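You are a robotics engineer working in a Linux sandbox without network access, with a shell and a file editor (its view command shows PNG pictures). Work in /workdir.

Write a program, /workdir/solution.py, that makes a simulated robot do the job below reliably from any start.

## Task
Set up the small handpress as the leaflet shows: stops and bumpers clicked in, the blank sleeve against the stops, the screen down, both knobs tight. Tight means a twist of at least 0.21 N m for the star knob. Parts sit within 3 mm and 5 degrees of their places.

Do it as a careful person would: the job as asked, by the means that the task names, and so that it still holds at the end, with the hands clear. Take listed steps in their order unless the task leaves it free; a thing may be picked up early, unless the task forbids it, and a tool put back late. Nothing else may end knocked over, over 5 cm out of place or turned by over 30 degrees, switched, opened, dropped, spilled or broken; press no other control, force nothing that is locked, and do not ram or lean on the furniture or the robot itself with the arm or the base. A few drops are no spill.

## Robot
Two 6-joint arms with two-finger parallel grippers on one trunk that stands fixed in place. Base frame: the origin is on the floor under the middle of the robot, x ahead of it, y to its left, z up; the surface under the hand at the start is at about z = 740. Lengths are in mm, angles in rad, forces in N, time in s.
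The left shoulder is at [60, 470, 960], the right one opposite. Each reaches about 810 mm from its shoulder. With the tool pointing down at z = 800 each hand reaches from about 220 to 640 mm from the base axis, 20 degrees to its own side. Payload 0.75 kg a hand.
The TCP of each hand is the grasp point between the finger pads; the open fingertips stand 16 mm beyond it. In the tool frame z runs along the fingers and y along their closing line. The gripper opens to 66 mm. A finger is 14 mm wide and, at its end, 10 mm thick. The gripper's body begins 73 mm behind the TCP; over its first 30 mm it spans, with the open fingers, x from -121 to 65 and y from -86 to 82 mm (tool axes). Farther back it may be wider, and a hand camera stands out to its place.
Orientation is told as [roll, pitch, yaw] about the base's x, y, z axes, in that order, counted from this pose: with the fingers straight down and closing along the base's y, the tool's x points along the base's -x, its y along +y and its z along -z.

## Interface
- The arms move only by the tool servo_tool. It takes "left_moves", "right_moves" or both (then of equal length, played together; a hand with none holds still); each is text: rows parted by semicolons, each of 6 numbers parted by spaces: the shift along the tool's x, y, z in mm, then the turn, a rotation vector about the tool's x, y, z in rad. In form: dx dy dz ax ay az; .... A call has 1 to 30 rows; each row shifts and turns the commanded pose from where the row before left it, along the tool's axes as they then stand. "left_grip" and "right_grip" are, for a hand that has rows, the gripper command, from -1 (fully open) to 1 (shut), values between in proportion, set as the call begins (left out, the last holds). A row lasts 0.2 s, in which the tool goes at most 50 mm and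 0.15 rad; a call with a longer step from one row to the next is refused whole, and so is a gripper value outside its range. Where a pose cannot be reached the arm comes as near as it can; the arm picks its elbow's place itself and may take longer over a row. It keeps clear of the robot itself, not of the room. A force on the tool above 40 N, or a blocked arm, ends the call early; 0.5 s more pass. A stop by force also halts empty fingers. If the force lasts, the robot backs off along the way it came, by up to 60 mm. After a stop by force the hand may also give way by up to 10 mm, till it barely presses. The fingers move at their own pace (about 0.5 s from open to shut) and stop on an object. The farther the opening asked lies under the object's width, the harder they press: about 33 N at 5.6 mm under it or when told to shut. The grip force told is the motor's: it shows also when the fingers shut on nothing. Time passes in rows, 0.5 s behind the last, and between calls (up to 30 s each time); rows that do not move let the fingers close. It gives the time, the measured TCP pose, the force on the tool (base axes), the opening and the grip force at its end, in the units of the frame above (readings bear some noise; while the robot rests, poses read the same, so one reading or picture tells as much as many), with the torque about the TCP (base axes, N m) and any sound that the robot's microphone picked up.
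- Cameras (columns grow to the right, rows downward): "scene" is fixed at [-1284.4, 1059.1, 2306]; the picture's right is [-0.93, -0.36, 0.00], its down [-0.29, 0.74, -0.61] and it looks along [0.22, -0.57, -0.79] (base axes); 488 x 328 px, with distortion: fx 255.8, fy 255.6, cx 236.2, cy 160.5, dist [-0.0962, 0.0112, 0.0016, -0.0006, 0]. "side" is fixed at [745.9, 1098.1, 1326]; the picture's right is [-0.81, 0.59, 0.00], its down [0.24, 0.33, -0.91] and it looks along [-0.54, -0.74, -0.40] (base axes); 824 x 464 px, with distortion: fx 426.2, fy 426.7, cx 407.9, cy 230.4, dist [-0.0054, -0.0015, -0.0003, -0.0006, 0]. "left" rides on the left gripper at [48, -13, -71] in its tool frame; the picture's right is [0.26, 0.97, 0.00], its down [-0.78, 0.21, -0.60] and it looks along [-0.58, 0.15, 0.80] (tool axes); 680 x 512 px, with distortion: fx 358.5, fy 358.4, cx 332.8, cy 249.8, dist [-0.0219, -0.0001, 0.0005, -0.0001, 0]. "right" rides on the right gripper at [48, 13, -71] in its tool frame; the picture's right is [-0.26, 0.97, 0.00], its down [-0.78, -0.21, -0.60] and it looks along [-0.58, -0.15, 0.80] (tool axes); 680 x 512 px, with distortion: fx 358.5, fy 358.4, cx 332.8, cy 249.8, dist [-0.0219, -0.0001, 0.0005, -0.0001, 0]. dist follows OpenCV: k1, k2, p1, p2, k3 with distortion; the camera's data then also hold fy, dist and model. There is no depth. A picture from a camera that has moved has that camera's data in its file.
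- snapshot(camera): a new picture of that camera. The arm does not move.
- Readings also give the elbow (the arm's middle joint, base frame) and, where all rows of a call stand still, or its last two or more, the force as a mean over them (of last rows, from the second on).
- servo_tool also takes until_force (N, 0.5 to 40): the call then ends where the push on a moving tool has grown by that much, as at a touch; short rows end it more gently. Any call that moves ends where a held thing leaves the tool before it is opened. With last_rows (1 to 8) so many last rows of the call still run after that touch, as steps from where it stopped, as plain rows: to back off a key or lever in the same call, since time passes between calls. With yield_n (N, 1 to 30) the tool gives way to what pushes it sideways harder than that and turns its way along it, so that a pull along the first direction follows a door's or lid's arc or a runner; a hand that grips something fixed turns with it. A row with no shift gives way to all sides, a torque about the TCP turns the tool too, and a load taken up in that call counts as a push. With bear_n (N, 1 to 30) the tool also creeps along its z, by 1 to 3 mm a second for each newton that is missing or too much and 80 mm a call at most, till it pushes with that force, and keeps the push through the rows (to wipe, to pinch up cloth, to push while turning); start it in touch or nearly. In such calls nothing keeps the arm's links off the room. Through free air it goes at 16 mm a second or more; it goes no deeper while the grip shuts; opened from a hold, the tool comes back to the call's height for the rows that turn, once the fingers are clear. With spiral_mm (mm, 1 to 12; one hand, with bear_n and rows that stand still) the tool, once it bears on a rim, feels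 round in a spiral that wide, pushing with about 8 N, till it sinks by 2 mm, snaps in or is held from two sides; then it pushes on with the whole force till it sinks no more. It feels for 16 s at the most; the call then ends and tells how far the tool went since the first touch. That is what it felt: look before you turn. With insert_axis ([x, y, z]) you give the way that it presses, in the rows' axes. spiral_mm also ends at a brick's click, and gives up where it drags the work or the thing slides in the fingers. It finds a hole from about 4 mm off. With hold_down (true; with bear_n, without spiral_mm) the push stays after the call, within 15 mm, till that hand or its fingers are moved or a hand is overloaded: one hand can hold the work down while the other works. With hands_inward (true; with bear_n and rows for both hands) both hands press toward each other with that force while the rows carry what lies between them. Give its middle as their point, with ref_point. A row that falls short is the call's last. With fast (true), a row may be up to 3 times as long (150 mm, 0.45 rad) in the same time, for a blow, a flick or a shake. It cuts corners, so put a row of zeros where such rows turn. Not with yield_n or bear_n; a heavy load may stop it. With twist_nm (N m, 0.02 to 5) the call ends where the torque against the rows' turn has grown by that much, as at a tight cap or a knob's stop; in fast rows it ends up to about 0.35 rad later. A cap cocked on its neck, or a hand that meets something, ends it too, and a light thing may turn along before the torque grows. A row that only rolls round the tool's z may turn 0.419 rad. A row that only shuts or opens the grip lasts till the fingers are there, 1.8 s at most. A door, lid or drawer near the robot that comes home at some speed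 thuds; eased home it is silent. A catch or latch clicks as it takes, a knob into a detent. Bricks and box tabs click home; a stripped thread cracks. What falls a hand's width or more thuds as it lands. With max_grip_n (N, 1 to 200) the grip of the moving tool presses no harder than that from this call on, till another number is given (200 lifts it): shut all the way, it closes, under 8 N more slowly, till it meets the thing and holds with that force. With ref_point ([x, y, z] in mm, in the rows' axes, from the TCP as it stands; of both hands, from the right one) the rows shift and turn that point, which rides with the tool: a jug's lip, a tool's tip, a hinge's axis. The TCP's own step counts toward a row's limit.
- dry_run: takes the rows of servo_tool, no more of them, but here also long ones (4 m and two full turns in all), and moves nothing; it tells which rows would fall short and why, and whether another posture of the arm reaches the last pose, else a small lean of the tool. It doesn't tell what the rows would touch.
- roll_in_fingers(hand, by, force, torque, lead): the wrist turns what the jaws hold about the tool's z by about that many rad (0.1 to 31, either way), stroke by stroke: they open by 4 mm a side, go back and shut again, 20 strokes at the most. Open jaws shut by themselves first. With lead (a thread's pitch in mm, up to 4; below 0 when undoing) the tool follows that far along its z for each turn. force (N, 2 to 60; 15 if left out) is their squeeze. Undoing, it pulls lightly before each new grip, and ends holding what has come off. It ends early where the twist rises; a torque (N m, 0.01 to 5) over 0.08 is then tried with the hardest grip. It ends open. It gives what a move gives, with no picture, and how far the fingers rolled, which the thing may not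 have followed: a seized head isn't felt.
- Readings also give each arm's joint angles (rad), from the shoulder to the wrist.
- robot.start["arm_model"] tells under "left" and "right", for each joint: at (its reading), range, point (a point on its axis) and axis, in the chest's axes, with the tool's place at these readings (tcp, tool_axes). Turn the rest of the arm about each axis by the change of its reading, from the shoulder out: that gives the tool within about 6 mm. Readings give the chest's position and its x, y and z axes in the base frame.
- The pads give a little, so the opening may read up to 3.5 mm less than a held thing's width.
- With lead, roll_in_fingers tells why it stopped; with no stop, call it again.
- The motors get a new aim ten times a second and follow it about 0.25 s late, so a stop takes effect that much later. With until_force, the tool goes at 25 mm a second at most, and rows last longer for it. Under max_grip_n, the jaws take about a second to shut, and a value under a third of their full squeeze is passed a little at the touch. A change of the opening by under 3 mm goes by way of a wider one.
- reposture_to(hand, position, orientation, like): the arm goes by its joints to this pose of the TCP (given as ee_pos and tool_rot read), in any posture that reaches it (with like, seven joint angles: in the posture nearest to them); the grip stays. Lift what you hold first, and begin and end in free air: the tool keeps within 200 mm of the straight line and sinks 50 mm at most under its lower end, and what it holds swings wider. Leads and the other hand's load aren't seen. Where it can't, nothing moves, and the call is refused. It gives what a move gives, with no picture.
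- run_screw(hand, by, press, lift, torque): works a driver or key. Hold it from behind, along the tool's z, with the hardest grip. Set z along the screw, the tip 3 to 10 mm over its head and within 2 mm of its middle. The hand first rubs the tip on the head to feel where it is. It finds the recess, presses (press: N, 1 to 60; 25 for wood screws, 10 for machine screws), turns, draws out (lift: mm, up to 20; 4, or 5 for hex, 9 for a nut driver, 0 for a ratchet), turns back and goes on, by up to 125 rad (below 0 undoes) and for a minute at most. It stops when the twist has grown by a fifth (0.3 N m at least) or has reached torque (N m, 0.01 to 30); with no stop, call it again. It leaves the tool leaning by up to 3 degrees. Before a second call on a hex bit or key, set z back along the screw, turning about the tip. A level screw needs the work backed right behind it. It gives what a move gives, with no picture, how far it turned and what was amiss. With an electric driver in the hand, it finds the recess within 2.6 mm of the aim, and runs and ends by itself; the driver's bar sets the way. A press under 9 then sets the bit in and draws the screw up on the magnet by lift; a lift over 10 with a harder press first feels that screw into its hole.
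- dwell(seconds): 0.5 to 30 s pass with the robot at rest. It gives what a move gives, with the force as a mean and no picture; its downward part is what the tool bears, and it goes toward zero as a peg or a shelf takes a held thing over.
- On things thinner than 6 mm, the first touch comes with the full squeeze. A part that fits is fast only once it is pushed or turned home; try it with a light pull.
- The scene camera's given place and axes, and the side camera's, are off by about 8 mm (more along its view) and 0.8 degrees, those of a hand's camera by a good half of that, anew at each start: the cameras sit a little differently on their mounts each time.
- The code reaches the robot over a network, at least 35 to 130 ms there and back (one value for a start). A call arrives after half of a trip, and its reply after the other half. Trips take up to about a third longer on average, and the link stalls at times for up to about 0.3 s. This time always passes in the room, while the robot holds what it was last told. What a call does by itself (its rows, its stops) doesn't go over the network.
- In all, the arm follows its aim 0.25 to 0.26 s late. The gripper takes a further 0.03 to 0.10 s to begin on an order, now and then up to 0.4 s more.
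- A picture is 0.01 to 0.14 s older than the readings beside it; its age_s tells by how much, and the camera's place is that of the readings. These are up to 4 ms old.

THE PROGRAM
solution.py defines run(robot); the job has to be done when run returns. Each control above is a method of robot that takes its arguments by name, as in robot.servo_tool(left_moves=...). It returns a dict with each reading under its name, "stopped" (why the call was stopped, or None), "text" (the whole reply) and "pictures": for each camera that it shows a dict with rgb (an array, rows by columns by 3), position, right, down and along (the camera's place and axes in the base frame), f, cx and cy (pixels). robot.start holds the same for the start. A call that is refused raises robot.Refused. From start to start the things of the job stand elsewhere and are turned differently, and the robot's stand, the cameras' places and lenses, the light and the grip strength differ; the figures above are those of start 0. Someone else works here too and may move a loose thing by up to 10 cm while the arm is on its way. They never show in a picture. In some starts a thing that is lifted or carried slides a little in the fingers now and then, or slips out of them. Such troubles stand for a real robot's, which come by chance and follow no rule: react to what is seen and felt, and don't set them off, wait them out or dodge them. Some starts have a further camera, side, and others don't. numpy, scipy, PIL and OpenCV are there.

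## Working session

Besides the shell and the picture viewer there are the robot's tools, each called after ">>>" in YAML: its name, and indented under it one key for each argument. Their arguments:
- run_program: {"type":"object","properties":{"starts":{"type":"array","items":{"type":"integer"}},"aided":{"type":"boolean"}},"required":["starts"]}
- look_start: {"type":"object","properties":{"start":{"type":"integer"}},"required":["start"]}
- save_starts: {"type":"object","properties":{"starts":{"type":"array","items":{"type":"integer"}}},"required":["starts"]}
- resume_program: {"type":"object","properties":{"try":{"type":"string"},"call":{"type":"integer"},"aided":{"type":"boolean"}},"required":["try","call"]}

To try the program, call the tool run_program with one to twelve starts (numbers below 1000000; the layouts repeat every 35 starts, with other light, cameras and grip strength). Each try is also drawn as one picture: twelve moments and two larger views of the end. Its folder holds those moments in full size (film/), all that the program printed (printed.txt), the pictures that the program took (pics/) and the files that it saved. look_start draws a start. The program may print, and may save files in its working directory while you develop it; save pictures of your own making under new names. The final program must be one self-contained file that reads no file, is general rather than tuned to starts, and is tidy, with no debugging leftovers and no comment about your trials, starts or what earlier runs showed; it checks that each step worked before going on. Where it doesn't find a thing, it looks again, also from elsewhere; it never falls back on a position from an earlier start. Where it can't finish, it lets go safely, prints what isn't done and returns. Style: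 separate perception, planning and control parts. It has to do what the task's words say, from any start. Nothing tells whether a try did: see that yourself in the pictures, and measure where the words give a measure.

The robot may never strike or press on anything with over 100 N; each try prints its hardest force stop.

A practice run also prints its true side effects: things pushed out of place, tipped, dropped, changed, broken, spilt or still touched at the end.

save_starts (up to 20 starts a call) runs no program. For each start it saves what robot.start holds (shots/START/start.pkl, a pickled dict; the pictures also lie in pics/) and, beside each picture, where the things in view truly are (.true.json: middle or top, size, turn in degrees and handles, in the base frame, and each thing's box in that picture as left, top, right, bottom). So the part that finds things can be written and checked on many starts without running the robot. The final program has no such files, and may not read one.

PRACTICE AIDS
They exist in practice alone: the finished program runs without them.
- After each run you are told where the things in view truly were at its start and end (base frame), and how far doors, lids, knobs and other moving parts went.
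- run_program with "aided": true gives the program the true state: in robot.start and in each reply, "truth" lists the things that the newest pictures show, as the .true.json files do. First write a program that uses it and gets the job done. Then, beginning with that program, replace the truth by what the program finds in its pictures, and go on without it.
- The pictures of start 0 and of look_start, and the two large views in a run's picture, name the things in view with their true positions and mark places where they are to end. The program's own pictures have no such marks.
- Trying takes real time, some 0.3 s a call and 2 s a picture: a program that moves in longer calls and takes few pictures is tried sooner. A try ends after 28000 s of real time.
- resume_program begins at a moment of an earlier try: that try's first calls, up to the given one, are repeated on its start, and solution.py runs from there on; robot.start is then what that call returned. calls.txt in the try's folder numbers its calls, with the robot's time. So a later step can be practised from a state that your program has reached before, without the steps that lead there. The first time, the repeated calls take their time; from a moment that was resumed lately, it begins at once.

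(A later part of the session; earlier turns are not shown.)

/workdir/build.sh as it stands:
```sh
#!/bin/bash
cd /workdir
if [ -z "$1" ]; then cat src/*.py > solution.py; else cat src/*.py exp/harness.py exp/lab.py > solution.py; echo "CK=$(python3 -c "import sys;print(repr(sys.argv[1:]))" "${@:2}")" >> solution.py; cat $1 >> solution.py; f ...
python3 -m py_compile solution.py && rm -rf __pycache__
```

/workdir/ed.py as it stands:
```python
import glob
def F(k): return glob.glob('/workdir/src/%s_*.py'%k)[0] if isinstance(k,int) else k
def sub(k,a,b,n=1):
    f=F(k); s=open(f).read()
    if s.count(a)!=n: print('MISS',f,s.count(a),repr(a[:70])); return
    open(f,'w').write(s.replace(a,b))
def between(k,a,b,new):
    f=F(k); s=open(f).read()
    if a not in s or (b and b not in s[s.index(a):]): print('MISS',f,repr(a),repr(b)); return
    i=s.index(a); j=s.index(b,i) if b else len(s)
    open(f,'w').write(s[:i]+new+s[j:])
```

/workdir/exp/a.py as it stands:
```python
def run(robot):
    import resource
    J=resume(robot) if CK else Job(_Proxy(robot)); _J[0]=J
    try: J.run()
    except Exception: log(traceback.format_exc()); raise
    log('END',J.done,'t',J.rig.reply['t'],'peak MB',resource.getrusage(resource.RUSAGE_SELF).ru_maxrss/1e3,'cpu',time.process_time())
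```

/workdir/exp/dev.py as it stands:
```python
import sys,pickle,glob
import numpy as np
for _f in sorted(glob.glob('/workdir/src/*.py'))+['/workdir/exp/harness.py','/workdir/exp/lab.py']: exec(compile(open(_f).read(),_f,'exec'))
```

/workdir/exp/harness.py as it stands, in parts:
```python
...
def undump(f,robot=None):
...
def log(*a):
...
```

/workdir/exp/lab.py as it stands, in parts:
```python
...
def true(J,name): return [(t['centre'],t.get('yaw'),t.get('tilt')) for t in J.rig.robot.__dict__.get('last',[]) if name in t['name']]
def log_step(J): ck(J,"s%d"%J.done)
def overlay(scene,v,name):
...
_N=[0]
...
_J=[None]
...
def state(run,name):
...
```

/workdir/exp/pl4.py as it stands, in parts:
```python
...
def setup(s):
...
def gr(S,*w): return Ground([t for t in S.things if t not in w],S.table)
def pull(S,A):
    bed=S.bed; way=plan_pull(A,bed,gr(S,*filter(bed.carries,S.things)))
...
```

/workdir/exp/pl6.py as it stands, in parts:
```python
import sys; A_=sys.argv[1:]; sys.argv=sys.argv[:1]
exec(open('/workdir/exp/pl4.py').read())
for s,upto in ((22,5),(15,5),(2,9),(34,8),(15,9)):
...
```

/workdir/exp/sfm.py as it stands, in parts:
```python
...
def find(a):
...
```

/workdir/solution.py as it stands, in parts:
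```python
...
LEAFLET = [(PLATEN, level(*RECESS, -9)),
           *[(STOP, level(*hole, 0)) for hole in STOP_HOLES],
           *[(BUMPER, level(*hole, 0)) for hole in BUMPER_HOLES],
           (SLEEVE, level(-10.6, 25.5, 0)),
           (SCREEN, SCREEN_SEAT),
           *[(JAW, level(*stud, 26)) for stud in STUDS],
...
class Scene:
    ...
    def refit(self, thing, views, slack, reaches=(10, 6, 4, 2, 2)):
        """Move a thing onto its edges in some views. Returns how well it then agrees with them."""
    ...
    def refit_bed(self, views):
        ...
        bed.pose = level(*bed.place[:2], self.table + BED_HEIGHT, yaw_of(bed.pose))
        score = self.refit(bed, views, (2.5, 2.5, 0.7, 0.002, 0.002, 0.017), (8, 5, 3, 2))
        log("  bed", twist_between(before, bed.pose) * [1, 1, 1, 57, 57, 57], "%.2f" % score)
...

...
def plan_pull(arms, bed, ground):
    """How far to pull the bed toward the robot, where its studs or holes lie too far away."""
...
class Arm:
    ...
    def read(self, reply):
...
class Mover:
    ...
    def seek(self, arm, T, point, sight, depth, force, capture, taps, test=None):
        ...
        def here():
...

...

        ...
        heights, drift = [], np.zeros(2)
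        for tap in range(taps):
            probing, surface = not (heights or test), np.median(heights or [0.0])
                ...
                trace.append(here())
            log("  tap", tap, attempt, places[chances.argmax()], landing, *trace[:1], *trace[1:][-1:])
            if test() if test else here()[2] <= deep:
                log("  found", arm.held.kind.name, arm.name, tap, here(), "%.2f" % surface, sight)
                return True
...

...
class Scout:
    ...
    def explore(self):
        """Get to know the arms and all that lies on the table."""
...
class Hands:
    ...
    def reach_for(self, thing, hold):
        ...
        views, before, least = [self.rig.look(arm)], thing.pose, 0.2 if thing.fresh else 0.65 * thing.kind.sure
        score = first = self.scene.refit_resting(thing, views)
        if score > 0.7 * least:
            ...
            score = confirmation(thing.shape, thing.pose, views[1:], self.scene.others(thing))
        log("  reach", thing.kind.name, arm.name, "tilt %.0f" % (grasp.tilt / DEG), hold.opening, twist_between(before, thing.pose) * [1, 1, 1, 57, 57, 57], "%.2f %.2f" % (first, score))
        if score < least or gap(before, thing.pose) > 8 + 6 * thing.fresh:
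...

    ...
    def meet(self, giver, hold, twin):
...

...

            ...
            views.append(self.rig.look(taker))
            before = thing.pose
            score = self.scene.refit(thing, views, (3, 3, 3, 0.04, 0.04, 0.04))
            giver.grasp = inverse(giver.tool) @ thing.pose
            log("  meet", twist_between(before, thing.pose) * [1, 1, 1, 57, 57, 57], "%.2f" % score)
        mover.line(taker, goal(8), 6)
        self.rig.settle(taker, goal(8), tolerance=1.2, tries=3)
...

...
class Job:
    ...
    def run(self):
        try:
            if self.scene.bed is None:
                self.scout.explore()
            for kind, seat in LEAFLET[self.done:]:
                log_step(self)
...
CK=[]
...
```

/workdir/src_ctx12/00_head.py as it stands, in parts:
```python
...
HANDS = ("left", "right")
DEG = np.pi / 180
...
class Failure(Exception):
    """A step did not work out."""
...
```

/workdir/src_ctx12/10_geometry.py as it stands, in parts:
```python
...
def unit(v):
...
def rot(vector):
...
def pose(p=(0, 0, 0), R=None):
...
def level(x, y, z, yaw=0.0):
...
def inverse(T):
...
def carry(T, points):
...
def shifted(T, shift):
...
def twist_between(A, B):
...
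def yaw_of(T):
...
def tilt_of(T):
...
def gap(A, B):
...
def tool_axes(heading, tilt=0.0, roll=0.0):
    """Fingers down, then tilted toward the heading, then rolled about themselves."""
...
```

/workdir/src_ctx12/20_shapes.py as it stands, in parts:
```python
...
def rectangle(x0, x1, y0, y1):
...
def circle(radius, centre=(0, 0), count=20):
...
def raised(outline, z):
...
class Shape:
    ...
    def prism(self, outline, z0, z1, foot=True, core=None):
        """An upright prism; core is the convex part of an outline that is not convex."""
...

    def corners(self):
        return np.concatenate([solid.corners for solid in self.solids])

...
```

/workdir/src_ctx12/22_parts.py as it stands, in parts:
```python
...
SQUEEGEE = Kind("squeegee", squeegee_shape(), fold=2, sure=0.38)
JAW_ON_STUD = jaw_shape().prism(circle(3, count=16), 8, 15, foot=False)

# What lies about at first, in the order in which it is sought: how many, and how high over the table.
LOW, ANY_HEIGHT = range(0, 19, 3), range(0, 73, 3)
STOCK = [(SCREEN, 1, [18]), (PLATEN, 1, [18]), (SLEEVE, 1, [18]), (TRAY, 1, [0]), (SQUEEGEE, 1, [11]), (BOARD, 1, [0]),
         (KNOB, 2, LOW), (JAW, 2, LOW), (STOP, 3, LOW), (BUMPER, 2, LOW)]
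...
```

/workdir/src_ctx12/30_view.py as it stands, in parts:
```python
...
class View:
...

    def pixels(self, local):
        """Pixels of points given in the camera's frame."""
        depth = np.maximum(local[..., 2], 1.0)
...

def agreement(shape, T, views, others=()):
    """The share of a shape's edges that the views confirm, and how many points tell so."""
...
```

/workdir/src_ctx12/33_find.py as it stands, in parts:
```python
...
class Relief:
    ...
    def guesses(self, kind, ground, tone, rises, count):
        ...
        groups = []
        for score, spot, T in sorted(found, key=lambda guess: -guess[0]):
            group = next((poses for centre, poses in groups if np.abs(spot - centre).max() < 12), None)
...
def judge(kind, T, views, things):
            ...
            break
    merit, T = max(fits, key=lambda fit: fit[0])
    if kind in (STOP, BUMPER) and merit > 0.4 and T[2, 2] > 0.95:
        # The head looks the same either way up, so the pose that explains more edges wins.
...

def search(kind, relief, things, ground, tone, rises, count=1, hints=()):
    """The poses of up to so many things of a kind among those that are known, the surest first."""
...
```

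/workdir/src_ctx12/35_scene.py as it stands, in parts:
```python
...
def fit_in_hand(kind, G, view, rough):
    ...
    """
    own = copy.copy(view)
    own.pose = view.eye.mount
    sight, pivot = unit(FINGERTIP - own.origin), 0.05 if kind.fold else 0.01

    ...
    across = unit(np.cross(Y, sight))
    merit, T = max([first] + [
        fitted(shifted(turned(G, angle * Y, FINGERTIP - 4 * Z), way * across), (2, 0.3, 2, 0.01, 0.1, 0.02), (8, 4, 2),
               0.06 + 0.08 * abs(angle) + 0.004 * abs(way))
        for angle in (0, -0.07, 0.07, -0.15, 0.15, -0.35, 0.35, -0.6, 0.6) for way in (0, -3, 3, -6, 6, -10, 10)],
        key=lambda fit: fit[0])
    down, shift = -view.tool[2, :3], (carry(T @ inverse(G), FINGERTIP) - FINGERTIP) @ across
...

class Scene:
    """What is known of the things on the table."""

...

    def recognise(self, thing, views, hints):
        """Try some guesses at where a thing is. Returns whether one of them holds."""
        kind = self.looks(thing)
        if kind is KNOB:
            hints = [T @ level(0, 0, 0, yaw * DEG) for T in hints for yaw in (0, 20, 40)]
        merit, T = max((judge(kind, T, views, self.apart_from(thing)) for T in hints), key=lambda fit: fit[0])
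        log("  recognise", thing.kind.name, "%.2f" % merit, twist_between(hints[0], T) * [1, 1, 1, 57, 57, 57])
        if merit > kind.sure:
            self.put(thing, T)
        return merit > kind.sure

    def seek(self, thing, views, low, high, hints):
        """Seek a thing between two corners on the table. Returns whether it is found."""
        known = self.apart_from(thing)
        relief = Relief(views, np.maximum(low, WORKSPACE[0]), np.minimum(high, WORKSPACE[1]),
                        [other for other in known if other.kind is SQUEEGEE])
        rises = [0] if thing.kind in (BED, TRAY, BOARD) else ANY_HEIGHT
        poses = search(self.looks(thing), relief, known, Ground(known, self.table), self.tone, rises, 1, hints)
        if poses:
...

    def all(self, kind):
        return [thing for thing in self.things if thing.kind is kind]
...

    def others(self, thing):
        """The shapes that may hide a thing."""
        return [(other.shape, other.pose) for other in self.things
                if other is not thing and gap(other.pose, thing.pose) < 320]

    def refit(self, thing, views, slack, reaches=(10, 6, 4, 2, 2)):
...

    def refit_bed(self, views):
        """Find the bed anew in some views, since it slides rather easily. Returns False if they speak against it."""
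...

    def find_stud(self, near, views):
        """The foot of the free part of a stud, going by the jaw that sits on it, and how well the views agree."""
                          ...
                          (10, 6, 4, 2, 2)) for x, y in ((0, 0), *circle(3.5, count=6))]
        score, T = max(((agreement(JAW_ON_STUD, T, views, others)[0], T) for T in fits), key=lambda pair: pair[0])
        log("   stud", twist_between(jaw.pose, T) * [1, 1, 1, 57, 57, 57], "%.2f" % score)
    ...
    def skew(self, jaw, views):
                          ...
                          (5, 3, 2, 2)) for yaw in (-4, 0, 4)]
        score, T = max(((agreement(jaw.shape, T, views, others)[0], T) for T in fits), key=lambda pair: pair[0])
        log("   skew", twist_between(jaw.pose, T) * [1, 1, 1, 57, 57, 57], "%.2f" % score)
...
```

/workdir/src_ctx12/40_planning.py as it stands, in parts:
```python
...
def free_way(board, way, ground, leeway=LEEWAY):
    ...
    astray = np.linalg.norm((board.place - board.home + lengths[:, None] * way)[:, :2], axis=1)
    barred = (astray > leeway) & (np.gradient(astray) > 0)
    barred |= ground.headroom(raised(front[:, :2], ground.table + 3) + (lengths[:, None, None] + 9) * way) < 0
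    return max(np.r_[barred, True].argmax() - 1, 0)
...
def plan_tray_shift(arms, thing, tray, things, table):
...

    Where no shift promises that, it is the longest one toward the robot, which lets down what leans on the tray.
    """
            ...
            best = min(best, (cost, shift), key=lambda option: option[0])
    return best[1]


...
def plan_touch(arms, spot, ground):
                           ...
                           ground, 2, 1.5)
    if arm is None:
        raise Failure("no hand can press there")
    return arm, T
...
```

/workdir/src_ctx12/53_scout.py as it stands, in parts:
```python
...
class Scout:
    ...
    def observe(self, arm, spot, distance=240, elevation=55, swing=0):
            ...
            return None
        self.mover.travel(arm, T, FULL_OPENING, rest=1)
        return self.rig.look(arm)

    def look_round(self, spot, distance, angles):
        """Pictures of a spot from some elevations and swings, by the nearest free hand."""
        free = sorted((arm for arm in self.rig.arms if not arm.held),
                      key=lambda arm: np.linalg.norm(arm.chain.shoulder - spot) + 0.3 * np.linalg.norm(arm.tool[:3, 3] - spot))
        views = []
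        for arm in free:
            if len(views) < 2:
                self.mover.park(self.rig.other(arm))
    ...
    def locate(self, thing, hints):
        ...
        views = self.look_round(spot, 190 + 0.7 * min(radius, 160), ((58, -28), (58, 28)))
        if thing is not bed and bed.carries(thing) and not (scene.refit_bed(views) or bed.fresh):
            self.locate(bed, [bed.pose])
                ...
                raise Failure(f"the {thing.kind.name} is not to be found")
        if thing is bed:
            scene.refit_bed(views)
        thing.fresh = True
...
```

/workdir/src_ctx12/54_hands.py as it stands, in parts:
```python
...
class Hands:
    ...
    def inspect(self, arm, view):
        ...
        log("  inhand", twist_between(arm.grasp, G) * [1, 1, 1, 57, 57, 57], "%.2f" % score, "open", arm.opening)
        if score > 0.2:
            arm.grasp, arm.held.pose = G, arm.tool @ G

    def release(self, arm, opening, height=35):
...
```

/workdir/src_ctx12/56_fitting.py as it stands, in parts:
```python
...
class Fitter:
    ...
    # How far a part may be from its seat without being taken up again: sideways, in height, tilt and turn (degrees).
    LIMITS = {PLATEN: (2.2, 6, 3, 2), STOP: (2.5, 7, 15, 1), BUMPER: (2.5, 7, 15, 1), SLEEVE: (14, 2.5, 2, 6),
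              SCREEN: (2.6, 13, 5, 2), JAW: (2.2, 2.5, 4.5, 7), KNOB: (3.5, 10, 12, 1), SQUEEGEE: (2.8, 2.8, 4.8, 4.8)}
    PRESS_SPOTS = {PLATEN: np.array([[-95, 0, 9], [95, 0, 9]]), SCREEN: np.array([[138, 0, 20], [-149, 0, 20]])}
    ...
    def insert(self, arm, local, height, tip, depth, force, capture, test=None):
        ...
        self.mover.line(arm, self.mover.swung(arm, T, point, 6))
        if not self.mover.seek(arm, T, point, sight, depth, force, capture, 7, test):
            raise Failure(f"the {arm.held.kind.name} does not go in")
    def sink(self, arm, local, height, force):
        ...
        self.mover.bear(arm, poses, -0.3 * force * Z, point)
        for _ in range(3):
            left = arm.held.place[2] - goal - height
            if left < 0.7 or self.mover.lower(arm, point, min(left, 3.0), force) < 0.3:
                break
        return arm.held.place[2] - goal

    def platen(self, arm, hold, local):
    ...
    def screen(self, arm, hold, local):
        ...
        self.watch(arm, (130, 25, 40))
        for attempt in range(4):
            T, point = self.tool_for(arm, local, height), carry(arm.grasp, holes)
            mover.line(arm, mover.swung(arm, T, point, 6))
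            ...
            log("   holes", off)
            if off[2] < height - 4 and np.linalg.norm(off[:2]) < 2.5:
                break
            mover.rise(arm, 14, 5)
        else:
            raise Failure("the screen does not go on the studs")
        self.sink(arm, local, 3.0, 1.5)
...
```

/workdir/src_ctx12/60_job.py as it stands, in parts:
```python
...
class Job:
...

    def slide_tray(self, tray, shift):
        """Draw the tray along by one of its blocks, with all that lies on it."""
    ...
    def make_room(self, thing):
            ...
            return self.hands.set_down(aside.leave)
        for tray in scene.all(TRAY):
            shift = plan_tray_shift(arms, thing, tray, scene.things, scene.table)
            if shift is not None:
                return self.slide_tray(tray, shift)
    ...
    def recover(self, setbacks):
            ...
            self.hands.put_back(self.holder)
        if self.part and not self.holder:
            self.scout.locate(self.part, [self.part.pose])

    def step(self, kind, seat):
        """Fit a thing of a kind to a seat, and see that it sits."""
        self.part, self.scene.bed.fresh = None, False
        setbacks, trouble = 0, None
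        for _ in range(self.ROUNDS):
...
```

```bash
cd /workdir; cat > /tmp/e1.py <<'E'
from ed import *
# shapes
sub(20,'''    def corners(self):
''','''    def beyond(self, x):
        """This shape with only the edges that lie beyond some x."""
        part, kept = copy.copy(self), self.edges[:, 0, 0] > x
        part.edges, part.sharp = self.edges[kept], self.sharp[kept]
        return part

    def corners(self):
''')
sub(22,'''JAW_ON_STUD = jaw_shape().prism(circle(3, count=16), 8, 15, foot=False)
''','''JAW_ON_STUD = jaw_shape().prism(circle(3, count=16), 8, 15, foot=False)
JAW_REVERSED = level(6.3, 0, 0, np.pi)  # the same block, with its lip at the other end
# What cannot shift on the bed once it is fitted.
FIRM = {PLATEN: PLATEN.shape, STOP: STOP.shape, BUMPER: BUMPER.shape, SCREEN: SCREEN.shape.beyond(90)}
''')
# scene
sub(35,'''    own = copy.copy(view)
    own.pose = view.eye.mount
    sight, pivot''','''    own = view.in_tool_frame()
    sight, pivot''')
sub(30,'''    def pixels(self, local):
''','''    def in_tool_frame(self):
        view = copy.copy(self)
        view.pose = self.eye.mount
        return view

    def pixels(self, local):
''')
sub(35,'''class Scene:
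''','''def reversed_jaw(G, view):
    """The pose of a held jaw if the hand's picture shows it the other way round than at G, else None."""
    own = view.in_tool_frame()
    T = fit_shape(JAW.shape, G @ JAW_REVERSED, [own], (1, 0.3, 1, 0.01, 0.02, 0.02), (), (4, 2, 2),
                  unit(FINGERTIP - own.origin))
    before, after = (agreement(JAW.shape, S, [own])[0] for S in (G, T))
    return T if after > max(before + 0.09, 0.55) else None


class Scene:
''')
between(35,'''    def recognise(self''','''    def all(self''','''    def recognise(self, thing, views, hints):
        """The best of some guesses at where a thing is: its merit and its pose."""
        kind = self.looks(thing)
        if kind is KNOB:
            hints = [T @ level(0, 0, 0, yaw * DEG) for T in hints for yaw in (0, 20, 40)]
        merit, T = best_fit(judge(kind, T, views, self.apart_from(thing)) for T in hints)
        log("  recognise", thing.kind.name, "%.2f" % merit, twist_between(hints[0], T) * [1, 1, 1, 57, 57, 57])
        return merit, T

    def seek(self, thing, views, low, high, hints):
        """The best find of a thing between two corners on the table: its merit and its pose."""
        known = self.apart_from(thing)
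        relief = Relief(views, np.maximum(low, WORKSPACE[0]), np.minimum(high, WORKSPACE[1]),
                        [other for other in known if other.kind is SQUEEGEE])
        rises = [0] if thing.kind in (BED, TRAY, BOARD) else ANY_HEIGHT
        return best_fit(candidates(self.looks(thing), relief, known, Ground(known, self.table), self.tone, rises, 1, hints))

''')
between(35,'''    def refit_bed(self''','''    def find_stud(self''','''    def landmarks(self):
        """The bed and what is firm on it as one shape, and the shapes that may hide it."""
        firm = [thing for thing in self.things if thing.seat is not None and thing.kind in FIRM]
        return (assembly([(BED.shape, np.eye(4)), *((FIRM[thing.kind], thing.seat) for thing in firm)]),
                self.others(self.bed, *firm))

    def refit_bed(self, views):
        """Find the bed anew in some views, since it slides rather easily. Returns False if they speak against it."""
        bed, (shape, others) = self.bed, self.landmarks()
        start, slack = level(*bed.place[:2], self.table + BED_HEIGHT, yaw_of(bed.pose)), (2.5, 2.5, 0.7, 0.002, 0.002, 0.017)

        def fitted(x, y):
            T = fit_shape(shape, shifted(start, (x, y, 0)), views, slack, others, (8, 5, 3, 2))
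            return agreement(shape, T, views, others)[0] - 0.004 * gap(T, start), T

        score, T = fitted(0, 0)
        if score < 0.65:
            score, T = best_fit([(score, T), *itertools.starmap(fitted, circle(3.5, count=4))])
        log("  bed", twist_between(bed.pose, T) * [1, 1, 1, 57, 57, 57], "%.2f" % score)
        if score > 0.4:
            self.move_bed(T)
        return score > 0.4 or agreement(shape, bed.pose, views, others)[1] < 80

    def anchor(self, view):
        """Correct the pose of a view, so that it shows the bed just where that is taken to be."""
        bed, (shape, others) = self.bed, self.landmarks()
        seen = fit_shape(shape, bed.pose, [view], (1, 1, 1, 0.003, 0.003, 0.004), others, (4, 2, 2))
        log("   anchor", twist_between(bed.pose, seen) * [1, 1, 1, 57, 57, 57])
        view.pose = bed.pose @ inverse(seen) @ view.pose

''')
sub(35,'''    def others(self, thing):
        """The shapes that may hide a thing."""
        return [(other.shape, other.pose) for other in self.things
                if other is not thing and gap(other.pose, thing.pose) < 320]
''','''    def others(self, thing, *without):
        """The shapes that may hide a thing."""
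        return [(other.shape, other.pose) for other in self.things
                if other not in (thing, *without) and gap(other.pose, thing.pose) < 320]
''')
sub(35,'''    merit, T = max([first] + [''','''    merit, T = best_fit([first] + [''')
sub(35,'''for way in (0, -3, 3, -6, 6, -10, 10)],
        key=lambda fit: fit[0])''','''for way in (0, -3, 3, -6, 6, -10, 10)])''')
sub(35,'''score, T = max(((agreement(JAW_ON_STUD, T, views, others)[0], T) for T in fits), key=lambda pair: pair[0])''','''score, T = best_fit((agreement(JAW_ON_STUD, T, views, others)[0], T) for T in fits)''')
sub(35,'''score, T = max(((agreement(jaw.shape, T, views, others)[0], T) for T in fits), key=lambda pair: pair[0])''','''score, T = best_fit((agreement(jaw.shape, T, views, others)[0], T) for T in fits)''')
sub(30,'''def agreement(shape''','''def best_fit(fits):
    """The best of some pairs of a merit and a pose."""
    return max(fits, key=lambda fit: fit[0])


def agreement(shape''')
sub(33,'''    merit, T = max(fits, key=lambda fit: fit[0])
''','''    merit, T = best_fit(fits)
''')
between(33,'''def search(kind''',None,'''def candidates(kind, relief, things, ground, tone, rises, count, hints):
    """Merits and poses of the likeliest finds of a kind of thing among those that are known, the surest first."""
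    finds = [judge(kind, T, relief.views, things) for T in hints]
    for poses in relief.guesses(kind, ground, tone, rises, count + 2 + 2 * (kind.colour is None)):
        if len(kind.rests) == 1 and kind.fold == 1:
            poses = [poses[0], poses[0] @ level(0, 0, 0, np.pi)]
        fits = [judge(kind, T, relief.views, things) for T in poses[:2]]
        if best_fit(fits)[0] > 0.3:
            fits += [judge(kind, T, relief.views, things) for T in poses[2:]]
        finds.append(best_fit(fits))
    best, apart = [], 0.8 * np.ptp(kind.shape.corners(), axis=0)[:2].min()
    for merit, T in sorted(finds, key=lambda find: -find[0]):
        if all(gap(T, other) > apart for _, other in best):
            best.append((merit, T))
    log("  search", kind.name, *["%.2f %s t%.0f y%.0f" % (m, T[:3, 3].round(), tilt_of(T) / DEG, yaw_of(T) / DEG) for m, T in best[:count + 1]])
    return best[:count]


def search(kind, relief, things, ground, tone, rises, count=1, hints=()):
    """The poses of up to so many things of a kind that are found for sure."""
    return [T for merit, T in candidates(kind, relief, things, ground, tone, rises, count, hints) if merit > kind.sure]


''')
# scout
between(53,'''        if thing is not bed and bed.carries(thing)''','''        if thing is bed:
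            scene.refit_bed''','''        if thing is not bed and bed.carries(thing) and not scene.refit_bed(views):
            self.locate(bed, [bed.pose])
        merit, T = scene.recognise(thing, views, hints)
        if merit < thing.kind.sure:
            views += self.look_round(spot, 300, ((50, 55), (78, 0), (50, -55)))
            merit, T = scene.seek(thing, views, spot[:2] - radius - 135, spot[:2] + radius + 135, hints)
        if merit < thing.kind.sure:
            merit, T = best_fit([(merit, T), scene.seek(thing, self.tour(), *WORKSPACE, hints)])
        if merit < 0.8 * thing.kind.sure:
            raise Failure(f"the {thing.kind.name} is not to be found")
        scene.put(thing, T)
''')
sub(53,'''        self.mover.travel(arm, T, FULL_OPENING, rest=1)
        return self.rig.look(arm)
''','''        try:
            self.mover.travel(arm, T, FULL_OPENING, rest=1)
        except Failure as failure:
            log("  no view", failure)
            return None
        return self.rig.look(arm)
''')
# hands
sub(54,'''        if score > 0.2:
            arm.grasp, arm.held.pose = G, arm.tool @ G
''','''        if arm.held.kind is JAW and (other_way := reversed_jaw(G, view)) is not None:
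            log("  jaw reversed")
            G, score, arm.style = other_way, 1.0, arm.style.on_twin(JAW_REVERSED)
            arm.source = None if arm.source is None else arm.source @ JAW_REVERSED
        if score > 0.2:
            arm.grasp, arm.held.pose = G, arm.tool @ G
''')
# fitting
sub(56,'''{PLATEN: (2.2, 6, 3, 2), STOP: (2.5, 7, 15, 1), BUMPER: (2.5, 7, 15, 1), SLEEVE: (14, 2.5, 2, 6),
              SCREEN: (2.6, 13, 5, 2), JAW: (2.2, 2.5, 4.5, 7), KNOB: (3.5, 10, 12, 1), SQUEEGEE: (2.8, 2.8, 4.8, 4.8)}''','''{PLATEN: (2.2, 6, 3, 2), STOP: (3, 7, 15, 1), BUMPER: (3, 7, 15, 1), SLEEVE: (14, 2.5, 2, 6),
              SCREEN: (4, 13, 5, 2), JAW: (5, 2.5, 4.5, 7), KNOB: (6, 10, 12, 1), SQUEEGEE: (5, 2.8, 4.8, 4.8)}''')
sub(56,'capture, 7, test)','capture, 11, test)')
sub(56,'''            if off[2] < height - 4 and np.linalg.norm(off[:2]) < 2.5:
                break
            mover.rise(arm, 14, 5)
        else:
''','''            if off[2] < height - 2.5 and np.linalg.norm(off[:2]) < min(0.6 * (height - off[2]), 2.5):
                break
            mover.rise(arm, 14, 5)
        else:
            self.hands.put_back(arm)
''')
sub(56,'for attempt in range(4):\n            T, point','for _ in range(4):\n            T, point')
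# planning
sub(40,'''    barred = (astray > leeway) & (np.gradient(astray) > 0)
''','''    barred = (astray > leeway) & (np.gradient(astray) > 0) | (front[:, 0].min() + lengths * way[0] < TRUNK + 30)
''')
between(40,'''    Where no shift promises that''','''    return best[1]
''','''    Where no short shift promises that, it is a longer one toward the robot, which lets down what leans on the tray,
    and after that a still longer one, for a thing that comes along.
    """
    ground, best = Ground([other for other in things if not tray.carries(other)], table), (np.inf, None)
    short = [(angle, 1, abs(angle) * DEG) for angle in (0, 25, -25, 50, -50, 90, -90)]
    for angle, share, price in (*short, (0, 1.55, 8), (25, 2.8, 60), (-25, 2.8, 60)):
        way = rot(Z * angle * DEG) @ -X
        shift = way * free_way(tray, way, ground, share * LEEWAY)
        if np.linalg.norm(shift) > 10:
            riders = [other for other in things if tray.carries(other) or (other is thing and share > 2)]
            moved = {other: Thing(other.kind, shifted(other.pose, shift * (other in riders))) for other in things}
            cost = grasp_cost(arms, thing.kind, moved.pop(thing).pose, Ground(moved.values(), table))
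            best = min(best, (price + (cost if share == 1 else min(cost, 40)), shift), key=lambda option: option[0])
''')
# job
sub(60,'''        for _ in range(3):
            back = (tray.home - tray.place) * [1, 1, 0]
            if np.linalg.norm(back) > LEEWAY + 3:
                way = free_way(tray, unit(back), self.mover.ground(tray))
                self.slide_tray(tray, unit(back) * min(way, np.linalg.norm(back) - 20))
''','''        for _ in range(4):
            if gap(tray.pose, pose(tray.home)) < LEEWAY + 3:
                return
            self.scout.locate(tray, [tray.pose])
            back = (tray.home - tray.place) * [1, 1, 0]
            way = min(free_way(tray, unit(back), self.mover.ground(tray)), np.linalg.norm(back) - 15)
            if way < 5:
                break
            try:
                self.slide_tray(tray, way * unit(back))
            except Failure:
                self.clear_hands()
        if gap(tray.pose, pose(tray.home)) > LEEWAY + 6:
            raise Failure("it cannot be slid there")
''')
sub(60,'''        for tray in scene.all(TRAY):
            shift''','''        for tray in scene.all(TRAY):
            self.check_tray(tray, thing)
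            shift''')
sub(60,'''    def slide_tray(self''','''    def check_tray(self, tray, known):
        """Find the tray anew, since it may have been pushed along with all on it, but for one thing that is known."""
        T = known.pose
        with contextlib.suppress(Failure):
            self.scout.locate(tray, [tray.pose])
        known.pose = T

    def slide_tray(self''')
sub(60,'''        if self.part and not self.holder:
            self.scout.locate(self.part, [self.part.pose])

''','''        if self.part and not self.holder:
            self.scout.locate(self.part, [self.part.pose])
            for tray in self.scene.all(TRAY):
                if tray.carries(self.part) and setbacks % 2 == 0:
                    self.check_tray(tray, self.part)

''')
E
python3 /tmp/e1.py; cat exp/harness.py | sed -n 30,90p | cut -c1-190; grep -n "recognise\|\.seek\|search\|refit" exp/lab.py | cut -c1-160; grep -n "^def gap" -A3 src/10*
```

```text
_LOG=[None]
def log(*a):
    if _LOG[0] is None: _LOG[0]=open('log.txt','w')
    print(*a,file=_LOG[0],flush=True)
SURVEY = [(0.68, 0.3, 1.39, 0.41, 1.45, 0.61), (0.68, 0.35, 1.57, 0.39, 0.89, 1.43),
          (-0.05, 0.51, 1.22, 0.62, 1.43, 1.24), (-0.33, 0.66, 0.98, 0.58, 1.94, 0.81),
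          (0.14, 0.52, 1.08, 0.33, 1.93, 0.36), (-0.38, 0.34, 1.42, 0.09, 1.87, -0.72),
          (0.22, 0.11, 1.76, -0.51, 1.48, -1.45), (0.8, 0.25, 1.65, -0.63, 0.85, -1.57),
          (0.68, 0.6, 0.99, -0.58, 1.71, -0.51), (0.35, -0.1, 1.95, -0.3, 1.35, 0.2)]
def survey(rig):
    views=[]
    for q in np.array(SURVEY):
        rig.follow({arm: rig.sweep(arm, q) for arm in rig.arms}, rest=2)
        views += [rig.look(arm) for arm in rig.arms]
    return views
def truth_pose(t):
    c=np.array(t['centre']); R=rot(Z*t.get('yaw',0)*DEG); n=t['name']
    if n=='press bed': return BED,level(c[0],c[1],770,(t['yaw']+90)*DEG)
    if n=='glass platen': return PLATEN,level(c[0],c[1],c[2]-4.2,(t['yaw']+90)*DEG)
    if n=='sleeve screen': return SCREEN,level(c[0],c[1],c[2]-10,(t['yaw']+90)*DEG)
    if n=='screen board': return BOARD,level(c[0],c[1],748,(t['yaw']+90)*DEG)
    if n=='blank sleeve': return SLEEVE,level(c[0],c[1],c[2]-1.2,t['yaw']*DEG)
    if n=='small squeegee': return SQUEEGEE,level(c[0],c[1],c[2]-36.3,t['yaw']*DEG)
    if n=='star knob': return KNOB,level(c[0],c[1],c[2]-11.2,t['yaw']*DEG)
    if n=='clamp jaw': return JAW,pose(c,R@rot(Z*90*DEG)@rot(-Y*t['tilt']*DEG))@pose((-3.2,0,0))
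    if n in('register stop','screen bumper'): return (STOP if n[0]=='r' else BUMPER),pose(c,R@rot(X*t['tilt']*DEG))@pose((0,0,1.9 if n[0]=='r' else 1))
    return None,None

def truth_things(truth):
    out=[]
    for t in truth:
        k,T=truth_pose(t)
        if t['name']=='fittings board': k,T=TRAY,level(*t['centre'][:2],748,(t['yaw']+90)*DEG)
        if k is not None and not any(o.kind is k and gap(o.pose,T)<10 for o in out): out.append(Thing(k,T))
    return out
_TR=[None]
def _traced(send):
    def f(rig,aims,*a,**k):
        q0={arm:arm.q for arm in aims}; r=send(rig,aims,*a,**k)
        if _TR[0] is None: _TR[0]=open('trace.txt','w')
        for arm in aims:
            g=lambda v:' '.join('%6.1f'%x for x in v*1e3)
            print(getattr(rig.robot,'n',0),arm.name[0],'%2d'%len(aims[arm]),'q',' '.join('%5.2f'%x for x in arm.q),'| dq',g(arm.q-q0[arm]),'| lag',g(np.array(aims[arm][-1])-arm.q),'| sag',g(
        return r
    return f
Rig.send=_traced(Rig.send)
15:def _drawn(refit):
17:        r=refit(s,thing,views,*a,**k)
21:Scene.refit=_drawn(Scene.refit)
43:Scene.recognise=_drawn2(Scene.recognise); Scene.seek=_drawn2(Scene.seek)
69:def gap(A, B):
70-    return np.linalg.norm(A[:3, 3] - B[:3, 3])
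71-
72-
```

```bash
cd /workdir; sed -n 15,44p exp/lab.py | cut -c1-200; cat src/00_head.py; grep -n "TROUBLES =" src/*
```

```text
def _drawn(refit):
    def f(s,thing,views,*a,**k):
        r=refit(s,thing,views,*a,**k)
        if len(views)<3: _N[0]+=1; overlay(s,views[-1],'o%03d_%s.jpg'%(_N[0],thing.kind.name))
        return r
    return f
Scene.refit=_drawn(Scene.refit)

def _numbered(look):
    def f(rig,arm):
        v=look(rig,arm); v.name='%03d_%s'%(getattr(rig.robot,'n',0),arm.name)
        import os; os.makedirs('st',exist_ok=True); w=copy.copy(v); w.rgb=None
        if _J[0] is not None: dump((w,_J[0].scene,[(a.held,a.grasp,a.style) for a in rig.arms]),'st/%s.pkl'%v.name)
        return v
    return f
_J=[None]
Rig.look=_numbered(Rig.look)
def state(run,name):
    v,scene,held=undump('/workdir/runs/%s/st/%s.pkl'%(run,name)); import glob,os
    key=lambda f:int(os.path.basename(f).split('_')[0])
    a=sorted(glob.glob('/workdir/runs/%s/st/*.pkl'%run),key=key); b=[f for f in sorted(glob.glob('/workdir/runs/%s/pics/*.png'%run),key=key) if key(f)>0 and f.endswith(('left.png','right.png'))]
    k=[os.path.basename(f)[:-4] for f in a].index(name)
    v.rgb=cv2.imread(b[k-len(a)])[:,:,::-1].copy()
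    return v,scene,held
def _drawn2(f0):
    def f(s,thing,views,*a,**k):
        r=f0(s,thing,views,*a,**k); _N[0]+=1; overlay(s,views[0],'o%03d_find_%s.jpg'%(_N[0],thing.kind.name)); return r
    return f
Scene.recognise=_drawn2(Scene.recognise); Scene.seek=_drawn2(Scene.seek)
"""Set up the sleeve handpress in the order of its leaflet.

Parts of this file: geometry and kinematics, models of the things, perception,
planning, control, and the steps of the job. Lengths are in mm, angles in rad,
and poses are 4 x 4 matrices in the base frame unless a name says otherwise.
"""
import contextlib
import copy
import functools
import itertools

import cv2
import numpy as np
from scipy import sparse
from scipy.sparse.linalg import spsolve
from scipy.spatial import ConvexHull, cKDTree
from scipy.spatial.transform import Rotation

cv2.setNumThreads(1)

HANDS = ("left", "right")
DEG = np.pi / 180
X, Y, Z = np.eye(3)


class Failure(Exception):
    """A step did not work out."""


TROUBLES = (Failure, ValueError, cv2.error)     # the last two come of pictures that show too little


src/00_head.py:30:TROUBLES = (Failure, ValueError, cv2.error)     # the last two come of pictures that show too little
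```

```bash
cd /workdir; cat > /tmp/e2.py <<'E'
from ed import *
sub('exp/lab.py','''r=f0(s,thing,views,*a,**k); _N[0]+=1; overlay(s,views[0],'o%03d_find_%s.jpg'%(_N[0],thing.kind.name)); return r''','''r=f0(s,thing,views,*a,**k); _N[0]+=1; T=thing.pose; thing.pose=r[1]; overlay(s,views[0],'o%03d_find_%s.jpg'%(_N[0],thing.kind.name)); thing.pose=T; return r''')
sub(54,'score = first = self','score = self')
sub(54,'''"%.2f %.2f" % (first, score))''','''"%.2f" % score)''')
sub(54,'''            before = thing.pose
            score = self.scene.refit(thing, views, (3, 3, 3, 0.04, 0.04, 0.04))
            giver.grasp = inverse(giver.tool) @ thing.pose
            log("  meet", twist_between(before, thing.pose) * [1, 1, 1, 57, 57, 57], "%.2f" % score)
''','''            self.scene.refit(thing, views, (3, 3, 3, 0.04, 0.04, 0.04))
            log("  meet", twist_between(giver.tool @ giver.grasp, thing.pose) * [1, 1, 1, 57, 57, 57])
            giver.grasp = inverse(giver.tool) @ thing.pose
''')
sub(53,'''        except Failure as failure:
            log("  no view", failure)''','''        except Failure:
            log("  no view", traceback.format_exc()[-120:])''')
sub(52,'for tap in range(taps)','for _ in range(taps)')
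sub(52,'log("  tap", tap,','log("  tap", len(heights),')
sub(52,'arm.name, tap, here()','arm.name, len(heights), here()')
sub(60,'''            if self.scene.bed is None:
                self.scout.explore()
            for kind, seat in LEAFLET[self.done:]:''','''            self.scout.explore()
            for kind, seat in LEAFLET[self.done:]:''')
E
python3 /tmp/e2.py; grep -n "def resume" -A8 exp/*.py | cut -c1-200
cat > final.py <<'E'
"""Builds solution.py from src without the log lines, and checks it."""
import ast,glob,re,sys
text=''.join(open(f).read() for f in sorted(glob.glob('/workdir/src/*.py')))
lines=text.split('\n'); drop=set()
for n in ast.walk(ast.parse(text)):
    if isinstance(n,ast.Expr) and isinstance(n.value,ast.Call) and getattr(n.value.func,'id','') in('log','log_step'):
        drop|=set(range(n.lineno-1,n.end_lineno))
text='\n'.join(l for i,l in enumerate(lines) if i not in drop)
text=re.sub(r'\n{4,}','\n\n\n',text).rstrip()+'\n'
tree=ast.parse(text)
for i,l in enumerate(text.split('\n')):
    if len(l)>120: print('LONG',len(l),l.strip()[:150])
for f in ast.walk(tree):
    if isinstance(f,ast.FunctionDef):
        st={n.id for n in ast.walk(f) if isinstance(n,ast.Name) and isinstance(n.ctx,ast.Store)}|{a.arg for a in f.args.args}
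        ld={n.id for n in ast.walk(f) if isinstance(n,ast.Name) and isinstance(n.ctx,ast.Load)}
        un=st-ld-{'_','self'}
        if un: print('unused in',f.name,un)
words=re.findall(r'\w+',text)
import collections,builtins; C=collections.Counter(words)
names={n.name for n in ast.walk(tree) if isinstance(n,(ast.FunctionDef,ast.ClassDef))}|{n.id for n in ast.walk(tree) if isinstance(n,ast.Name) and isinstance(n.ctx,ast.Store)}|{n.attr for n in ast.walk(tree) if isinstance(n,ast.Attribute) and isinstance(n.ctx,ast.Store)}
print('used once:',[n for n in names if C[n]<2])
known=names|set(dir(builtins))|{a.arg for n in ast.walk(tree) if isinstance(n,ast.arguments) for a in n.args+n.kwonlyargs+[x for x in(n.vararg,n.kwarg) if x]}|{(a.asname or a.name) for n in ast.walk(tree) if isinstance(n,(ast.Import,ast.ImportFrom)) for a in n.names}|{n.name for n in ast.walk(tree) if isinstance(n,ast.ExceptHandler)}
print('undefined:',{n.id for n in ast.walk(tree) if isinstance(n,ast.Name)}-known)
open(sys.argv[1] if sys.argv[1:] else '/workdir/solution.py','w').write(text); print(text.count('\n'),'lines')
E
python3 final.py /tmp/final.py
```

```text
exp/lab.py:2:def resume(robot):
exp/lab.py-3-    robot=_Proxy(robot); J=undump(CK[0],robot); robot.n=int(CK[1]); _J[0]=J; return J
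exp/lab.py-4-def true(J,name): return [(t['centre'],t.get('yaw'),t.get('tilt')) for t in J.rig.robot.__dict__.get('last',[]) if name in t['name']]
exp/lab.py-5-def log_step(J): ck(J,"s%d"%J.done)
exp/lab.py-6-def overlay(scene,v,name):
exp/lab.py-7-    im=cv2.resize(v.rgb[:,:,::-1],None,fx=1.5,fy=1.5,interpolation=cv2.INTER_CUBIC)
exp/lab.py-8-    for t in scene.things:
exp/lab.py-9-        if np.linalg.norm(t.place-v.origin)<450:
exp/lab.py-10-            e=Edges(v,t.shape,t.pose,scene.others(t))
LONG 122 poses = search(kind, relief, self.things, Ground(self.things, self.table), self.tone, rises, count, hints)
LONG 124 return best_fit(candidates(self.looks(thing), relief, known, Ground(known, self.table), self.tone, rises, 1, hints))
LONG 125 start, slack = level(*bed.place[:2], self.table + BED_HEIGHT, yaw_of(bed.pose)), (2.5, 2.5, 0.7, 0.002, 0.002, 0.017)
LONG 121 return ([Grasp((0, 0, 1.5), 0, tilt, head, tip, cost) for tilt in tilts for tip, cost in ((-1.5, 0), (0.5, 0.7))]
LONG 121 spans = carry(bed.pose, raised(STUDS + STOP_HOLES + BUMPER_HOLES, 0))[:, None] - [arm.chain.shoulder for arm in arms]
LONG 122 arm, T = cheapest_pose([(arm, fingertips_on(spot, tool_axes(heading_to(arm, spot), tilt, roll)), 2 * tilt ** 2 + roll)
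LONG 125 aims += [aims[-1] + wiggle * WIGGLE * [a, 0, b, -a, b, 0] for a, b in ((1, 0), (0, 1), (-1, 0), (0, -1), (0, 0))]
LONG 125 self.scene.set_bed(bundle.adjust([1.5, 1, 0.7, 0.5, 0.5], BED.shape, self.scene.find_bed(Relief(views, *WORKSPACE))))
LONG 127 key=lambda arm: np.linalg.norm(arm.chain.shoulder - spot) + 0.3 * np.linalg.norm(arm.tool[:3, 3] - spot))
LONG 124 return [view for tray in self.scene.all(TRAY) for spot in carry(tray.pose, raised(rectangle(-150, 170, -80, 80), 0))
LONG 121 """Press on a spot of a thing with the shut fingertips. Returns the arm, and how high over the spot they stay."""
LONG 126 self.scout.locate(bed, [shifted(bed.pose, share * min(came[0] + HOOK_GAP, 0) * X) for share in (1, 0.75, 0.5, 0)])
unused in is_red {'yellow', 'light'}
unused in is_green {'yellow', 'light'}
unused in guesses {'score'}
unused in hold {'g', 'a'}
used once: ['tilt_of']
undefined: set()
3103 lines
```

```bash
cd /workdir; grep -n -A3 "^def tilt_of" src/10*; cat > /tmp/e3.py <<'E'
from ed import *
import re
f=F(10); s=open(f).read(); m=re.search(r'def tilt_of.*?\n\n\n',s,re.S); open(f,'w').write(s.replace(m.group(0),''))
open('exp/harness.py','a').write('\n'+m.group(0))
sub('exp/lab.py','robot.n=int(CK[1]); _J[0]=J; return J','robot.n=int(CK[1]); _J[0]=J; Scout.explore=lambda s:None; return J')
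sub(35,'''                poses = search(kind, relief, self.things, Ground(self.things, self.table), self.tone, rises, count, hints)
''','''                ground = Ground(self.things, self.table)
                poses = search(kind, relief, self.things, ground, self.tone, rises, count, hints)
''')
sub(35,'''        known = self.apart_from(thing)
        relief''','''        kind, known = self.looks(thing), self.apart_from(thing)
        relief''')
sub(35,'candidates(self.looks(thing), relief','candidates(kind, relief')
sub(35,'''        start, slack = level(*bed.place[:2], self.table + BED_HEIGHT, yaw_of(bed.pose)), (2.5, 2.5, 0.7, 0.002, 0.002, 0.017)
''','''        start = level(*bed.place[:2], self.table + BED_HEIGHT, yaw_of(bed.pose))
        slack = 2.5, 2.5, 0.7, 0.002, 0.002, 0.017
''')
sub(40,'''head, tip, cost) for tilt in tilts for tip, cost in ((-1.5, 0), (0.5, 0.7))]''','''head, tip, cost)
                 for tilt in tilts for tip, cost in ((-1.5, 0), (0.5, 0.7))]''')
sub(40,'''    spans = carry(bed.pose, raised(STUDS + STOP_HOLES + BUMPER_HOLES, 0))[:, None] - [arm.chain.shoulder for arm in arms]
''','''    spots = carry(bed.pose, raised(STUDS + STOP_HOLES + BUMPER_HOLES, 0))
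    spans = spots[:, None] - [arm.chain.shoulder for arm in arms]
''')
between(40,'''    arm, T = cheapest_pose([(arm, fingertips_on''','''    if arm is None:
        raise Failure("no hand can press''','''    options = [(arm, fingertips_on(spot, tool_axes(heading_to(arm, spot), tilt, roll)), 2 * tilt ** 2 + roll)
               for arm in arms for tilt in np.arange(0, 60, 5) * DEG for roll in (0, np.pi / 2)]
    arm, T = cheapest_pose(options, ground, 2, 1.5)
''')
sub(52,'''[a, 0, b, -a, b, 0] for a, b in''','''[a, 0, b, -a, b, 0]
                     for a, b in''')
sub(53,'''        self.scene.set_bed(bundle.adjust([1.5, 1, 0.7, 0.5, 0.5], BED.shape, self.scene.find_bed(Relief(views, *WORKSPACE))))
''','''        guess = self.scene.find_bed(Relief(views, *WORKSPACE))
        self.scene.set_bed(bundle.adjust([1.5, 1, 0.7, 0.5, 0.5], BED.shape, guess))
''')
between(53,'''        free = sorted(''','''            if len(views) < 2''','''        def remoteness(arm):
            return np.linalg.norm(arm.chain.shoulder - spot) + 0.3 * np.linalg.norm(arm.tool[:3, 3] - spot)

        views = []
        for arm in sorted((arm for arm in self.rig.arms if not arm.held), key=remoteness):
''')
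sub(53,'''        return [view for tray in self.scene.all(TRAY) for spot in carry(tray.pose, raised(rectangle(-150, 170, -80, 80), 0))
''','''        corners = raised(rectangle(-150, 170, -80, 80), 0)
        return [view for tray in self.scene.all(TRAY) for spot in carry(tray.pose, corners)
''')
sub(54,'Returns the arm, and how high over the spot they stay.','Returns the arm, and how high over it they stay.')
sub(60,'''            self.scout.locate(bed, [shifted(bed.pose, share * min(came[0] + HOOK_GAP, 0) * X) for share in (1, 0.75, 0.5, 0)])
''','''            shift = min(came[0] + HOOK_GAP, 0) * X
            self.scout.locate(bed, [shifted(bed.pose, share * shift) for share in (1, 0.75, 0.5, 0)])
''')
sub(33,'for score, spot, T in sorted(found','for _, spot, T in sorted(found')
E
python3 /tmp/e3.py; python3 final.py /tmp/final.py
export OMP_NUM_THREADS=1 OPENBLAS_NUM_THREADS=1
cat > exp/t9.py <<'E'
exec(open('/workdir/exp/dev.py').read())
log=print
w,S,held=undump('/workdir/runs/055_start37/st/1283_right.pkl')
st=pickle.load(open('/workdir/shots/2/start.pkl','rb')); A=[Arm(h,st) for h in HANDS]
jaw=S.loose(JAW)[0]; tray=S.all(TRAY)[0]
t=time.time(); print(plan_tray_shift(A,jaw,tray,S.things,S.table),time.time()-t)
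import os
for run in ('055_start44',):
  fs=sorted(glob.glob(f'runs/{run}/st/*.pkl'),key=lambda f:int(os.path.basename(f).split('_')[0]))
  for f in fs[40::22]:
    v,scene,held=state(run,os.path.basename(f)[:-4]); t=time.time(); r=scene.refit_bed([v]); print(os.path.basename(f),r,'%.2f'%(time.time()-t))
    if held[0][0] and held[0][0].kind is JAW: print(reversed_jaw(held[0][1],v))
v,scene,held=state('055_start37','1283_right'); print(scene.recognise(scene.loose(JAW)[0],[v],[scene.loose(JAW)[0].pose])[0]); scene.anchor(v)
E
python3 exp/t9.py 2>&1 | cut -c1-150
```

```text
65:def tilt_of(T):
66-    return np.arccos(np.clip(T[2, 2], -1, 1))
67-
68-
unused in is_red {'light', 'yellow'}
unused in is_green {'light', 'yellow'}
unused in hold {'a', 'g'}
used once: []
undefined: set()
3108 lines
[-57.1  -26.62   0.  ] 0.3573472499847412
  bed [-1.35  1.82  1.34 -0.39  0.25  0.44] 0.66
133_right.pkl True 0.04
  bed [-0.56  0.13  2.16 -0.14  0.23 -0.09] 0.76
296_right.pkl True 0.06
  bed [ 0.08 -0.3  -0.33  0.01  0.02  0.01] 0.74
402_right.pkl True 0.06
  bed [ 1.7   0.32 -1.06 -0.19  0.03  0.42] 0.56
503_right.pkl True 0.15
  bed [ 0.    0.   -0.67  0.01 -0.05 -0.  ] 0.00
584_right.pkl True 0.20
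  bed [ 1.48  0.78 -0.04 -0.01 -0.02  0.37] 0.76
686_left.pkl True 0.06
  bed [-0.81 -0.53  0.15  0.15  0.   -0.22] 0.69
1087_right.pkl True 0.06
  bed [-0.41 -0.04  1.39 -0.02 -0.09 -0.11] 0.66
1193_right.pkl True 0.07
  bed [-0.37 -0.26 -1.59 -0.09  0.16  0.06] 0.61
1292_right.pkl True 0.21
  recognise jaw 0.00 [0. 0. 0. 0. 0. 0.]
0.0
   anchor [-0.03 -0.27 -0.06  0.09  0.05 -0.04]
```

```bash
cd /workdir; export OMP_NUM_THREADS=1 OPENBLAS_NUM_THREADS=1; cat > exp/t10.py <<'E'
src=open('/workdir/exp/pl4.py').read(); exec(src[:src.index('def pull')])
out=[]
for s in range(35):
    S,A=setup(s); bed=S.bed; tray=S.all(TRAY)[0]
    way=plan_pull(A,bed,gr(S,*filter(bed.carries,S.things)))
    out.append('%d:%d/%d/%d'%(s,way,carry(bed.pose,bed.shape.corners())[:,0].min(),carry(tray.pose,tray.shape.corners())[:,0].min()))
print(*out)
E
python3 exp/t10.py; ./build.sh exp/a.py
```

```text
0:27/252/286 1:41/292/311 2:41/337/324 3:41/295/302 4:41/296/295 5:41/287/285 6:41/297/297 7:41/288/299 8:41/340/337 9:41/339/326 10:41/287/290 11:41/293/274 12:41/335/355 13:41/295/282 14:41/292/293 15:41/341/341 16:41/304/304 17:41/289/284 18:47/359/386 19:41/295/297 20:41/289/292 21:17/340/340 22:41/293/305 23:7/286/303 24:41/345/345 25:41/291/293 26:41/291/266 27:41/294/278 28:41/297/294 29:41/292/290 30:41/290/309 31:41/283/293 32:41/289/289 33:41/294/299 34:41/289/292
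```

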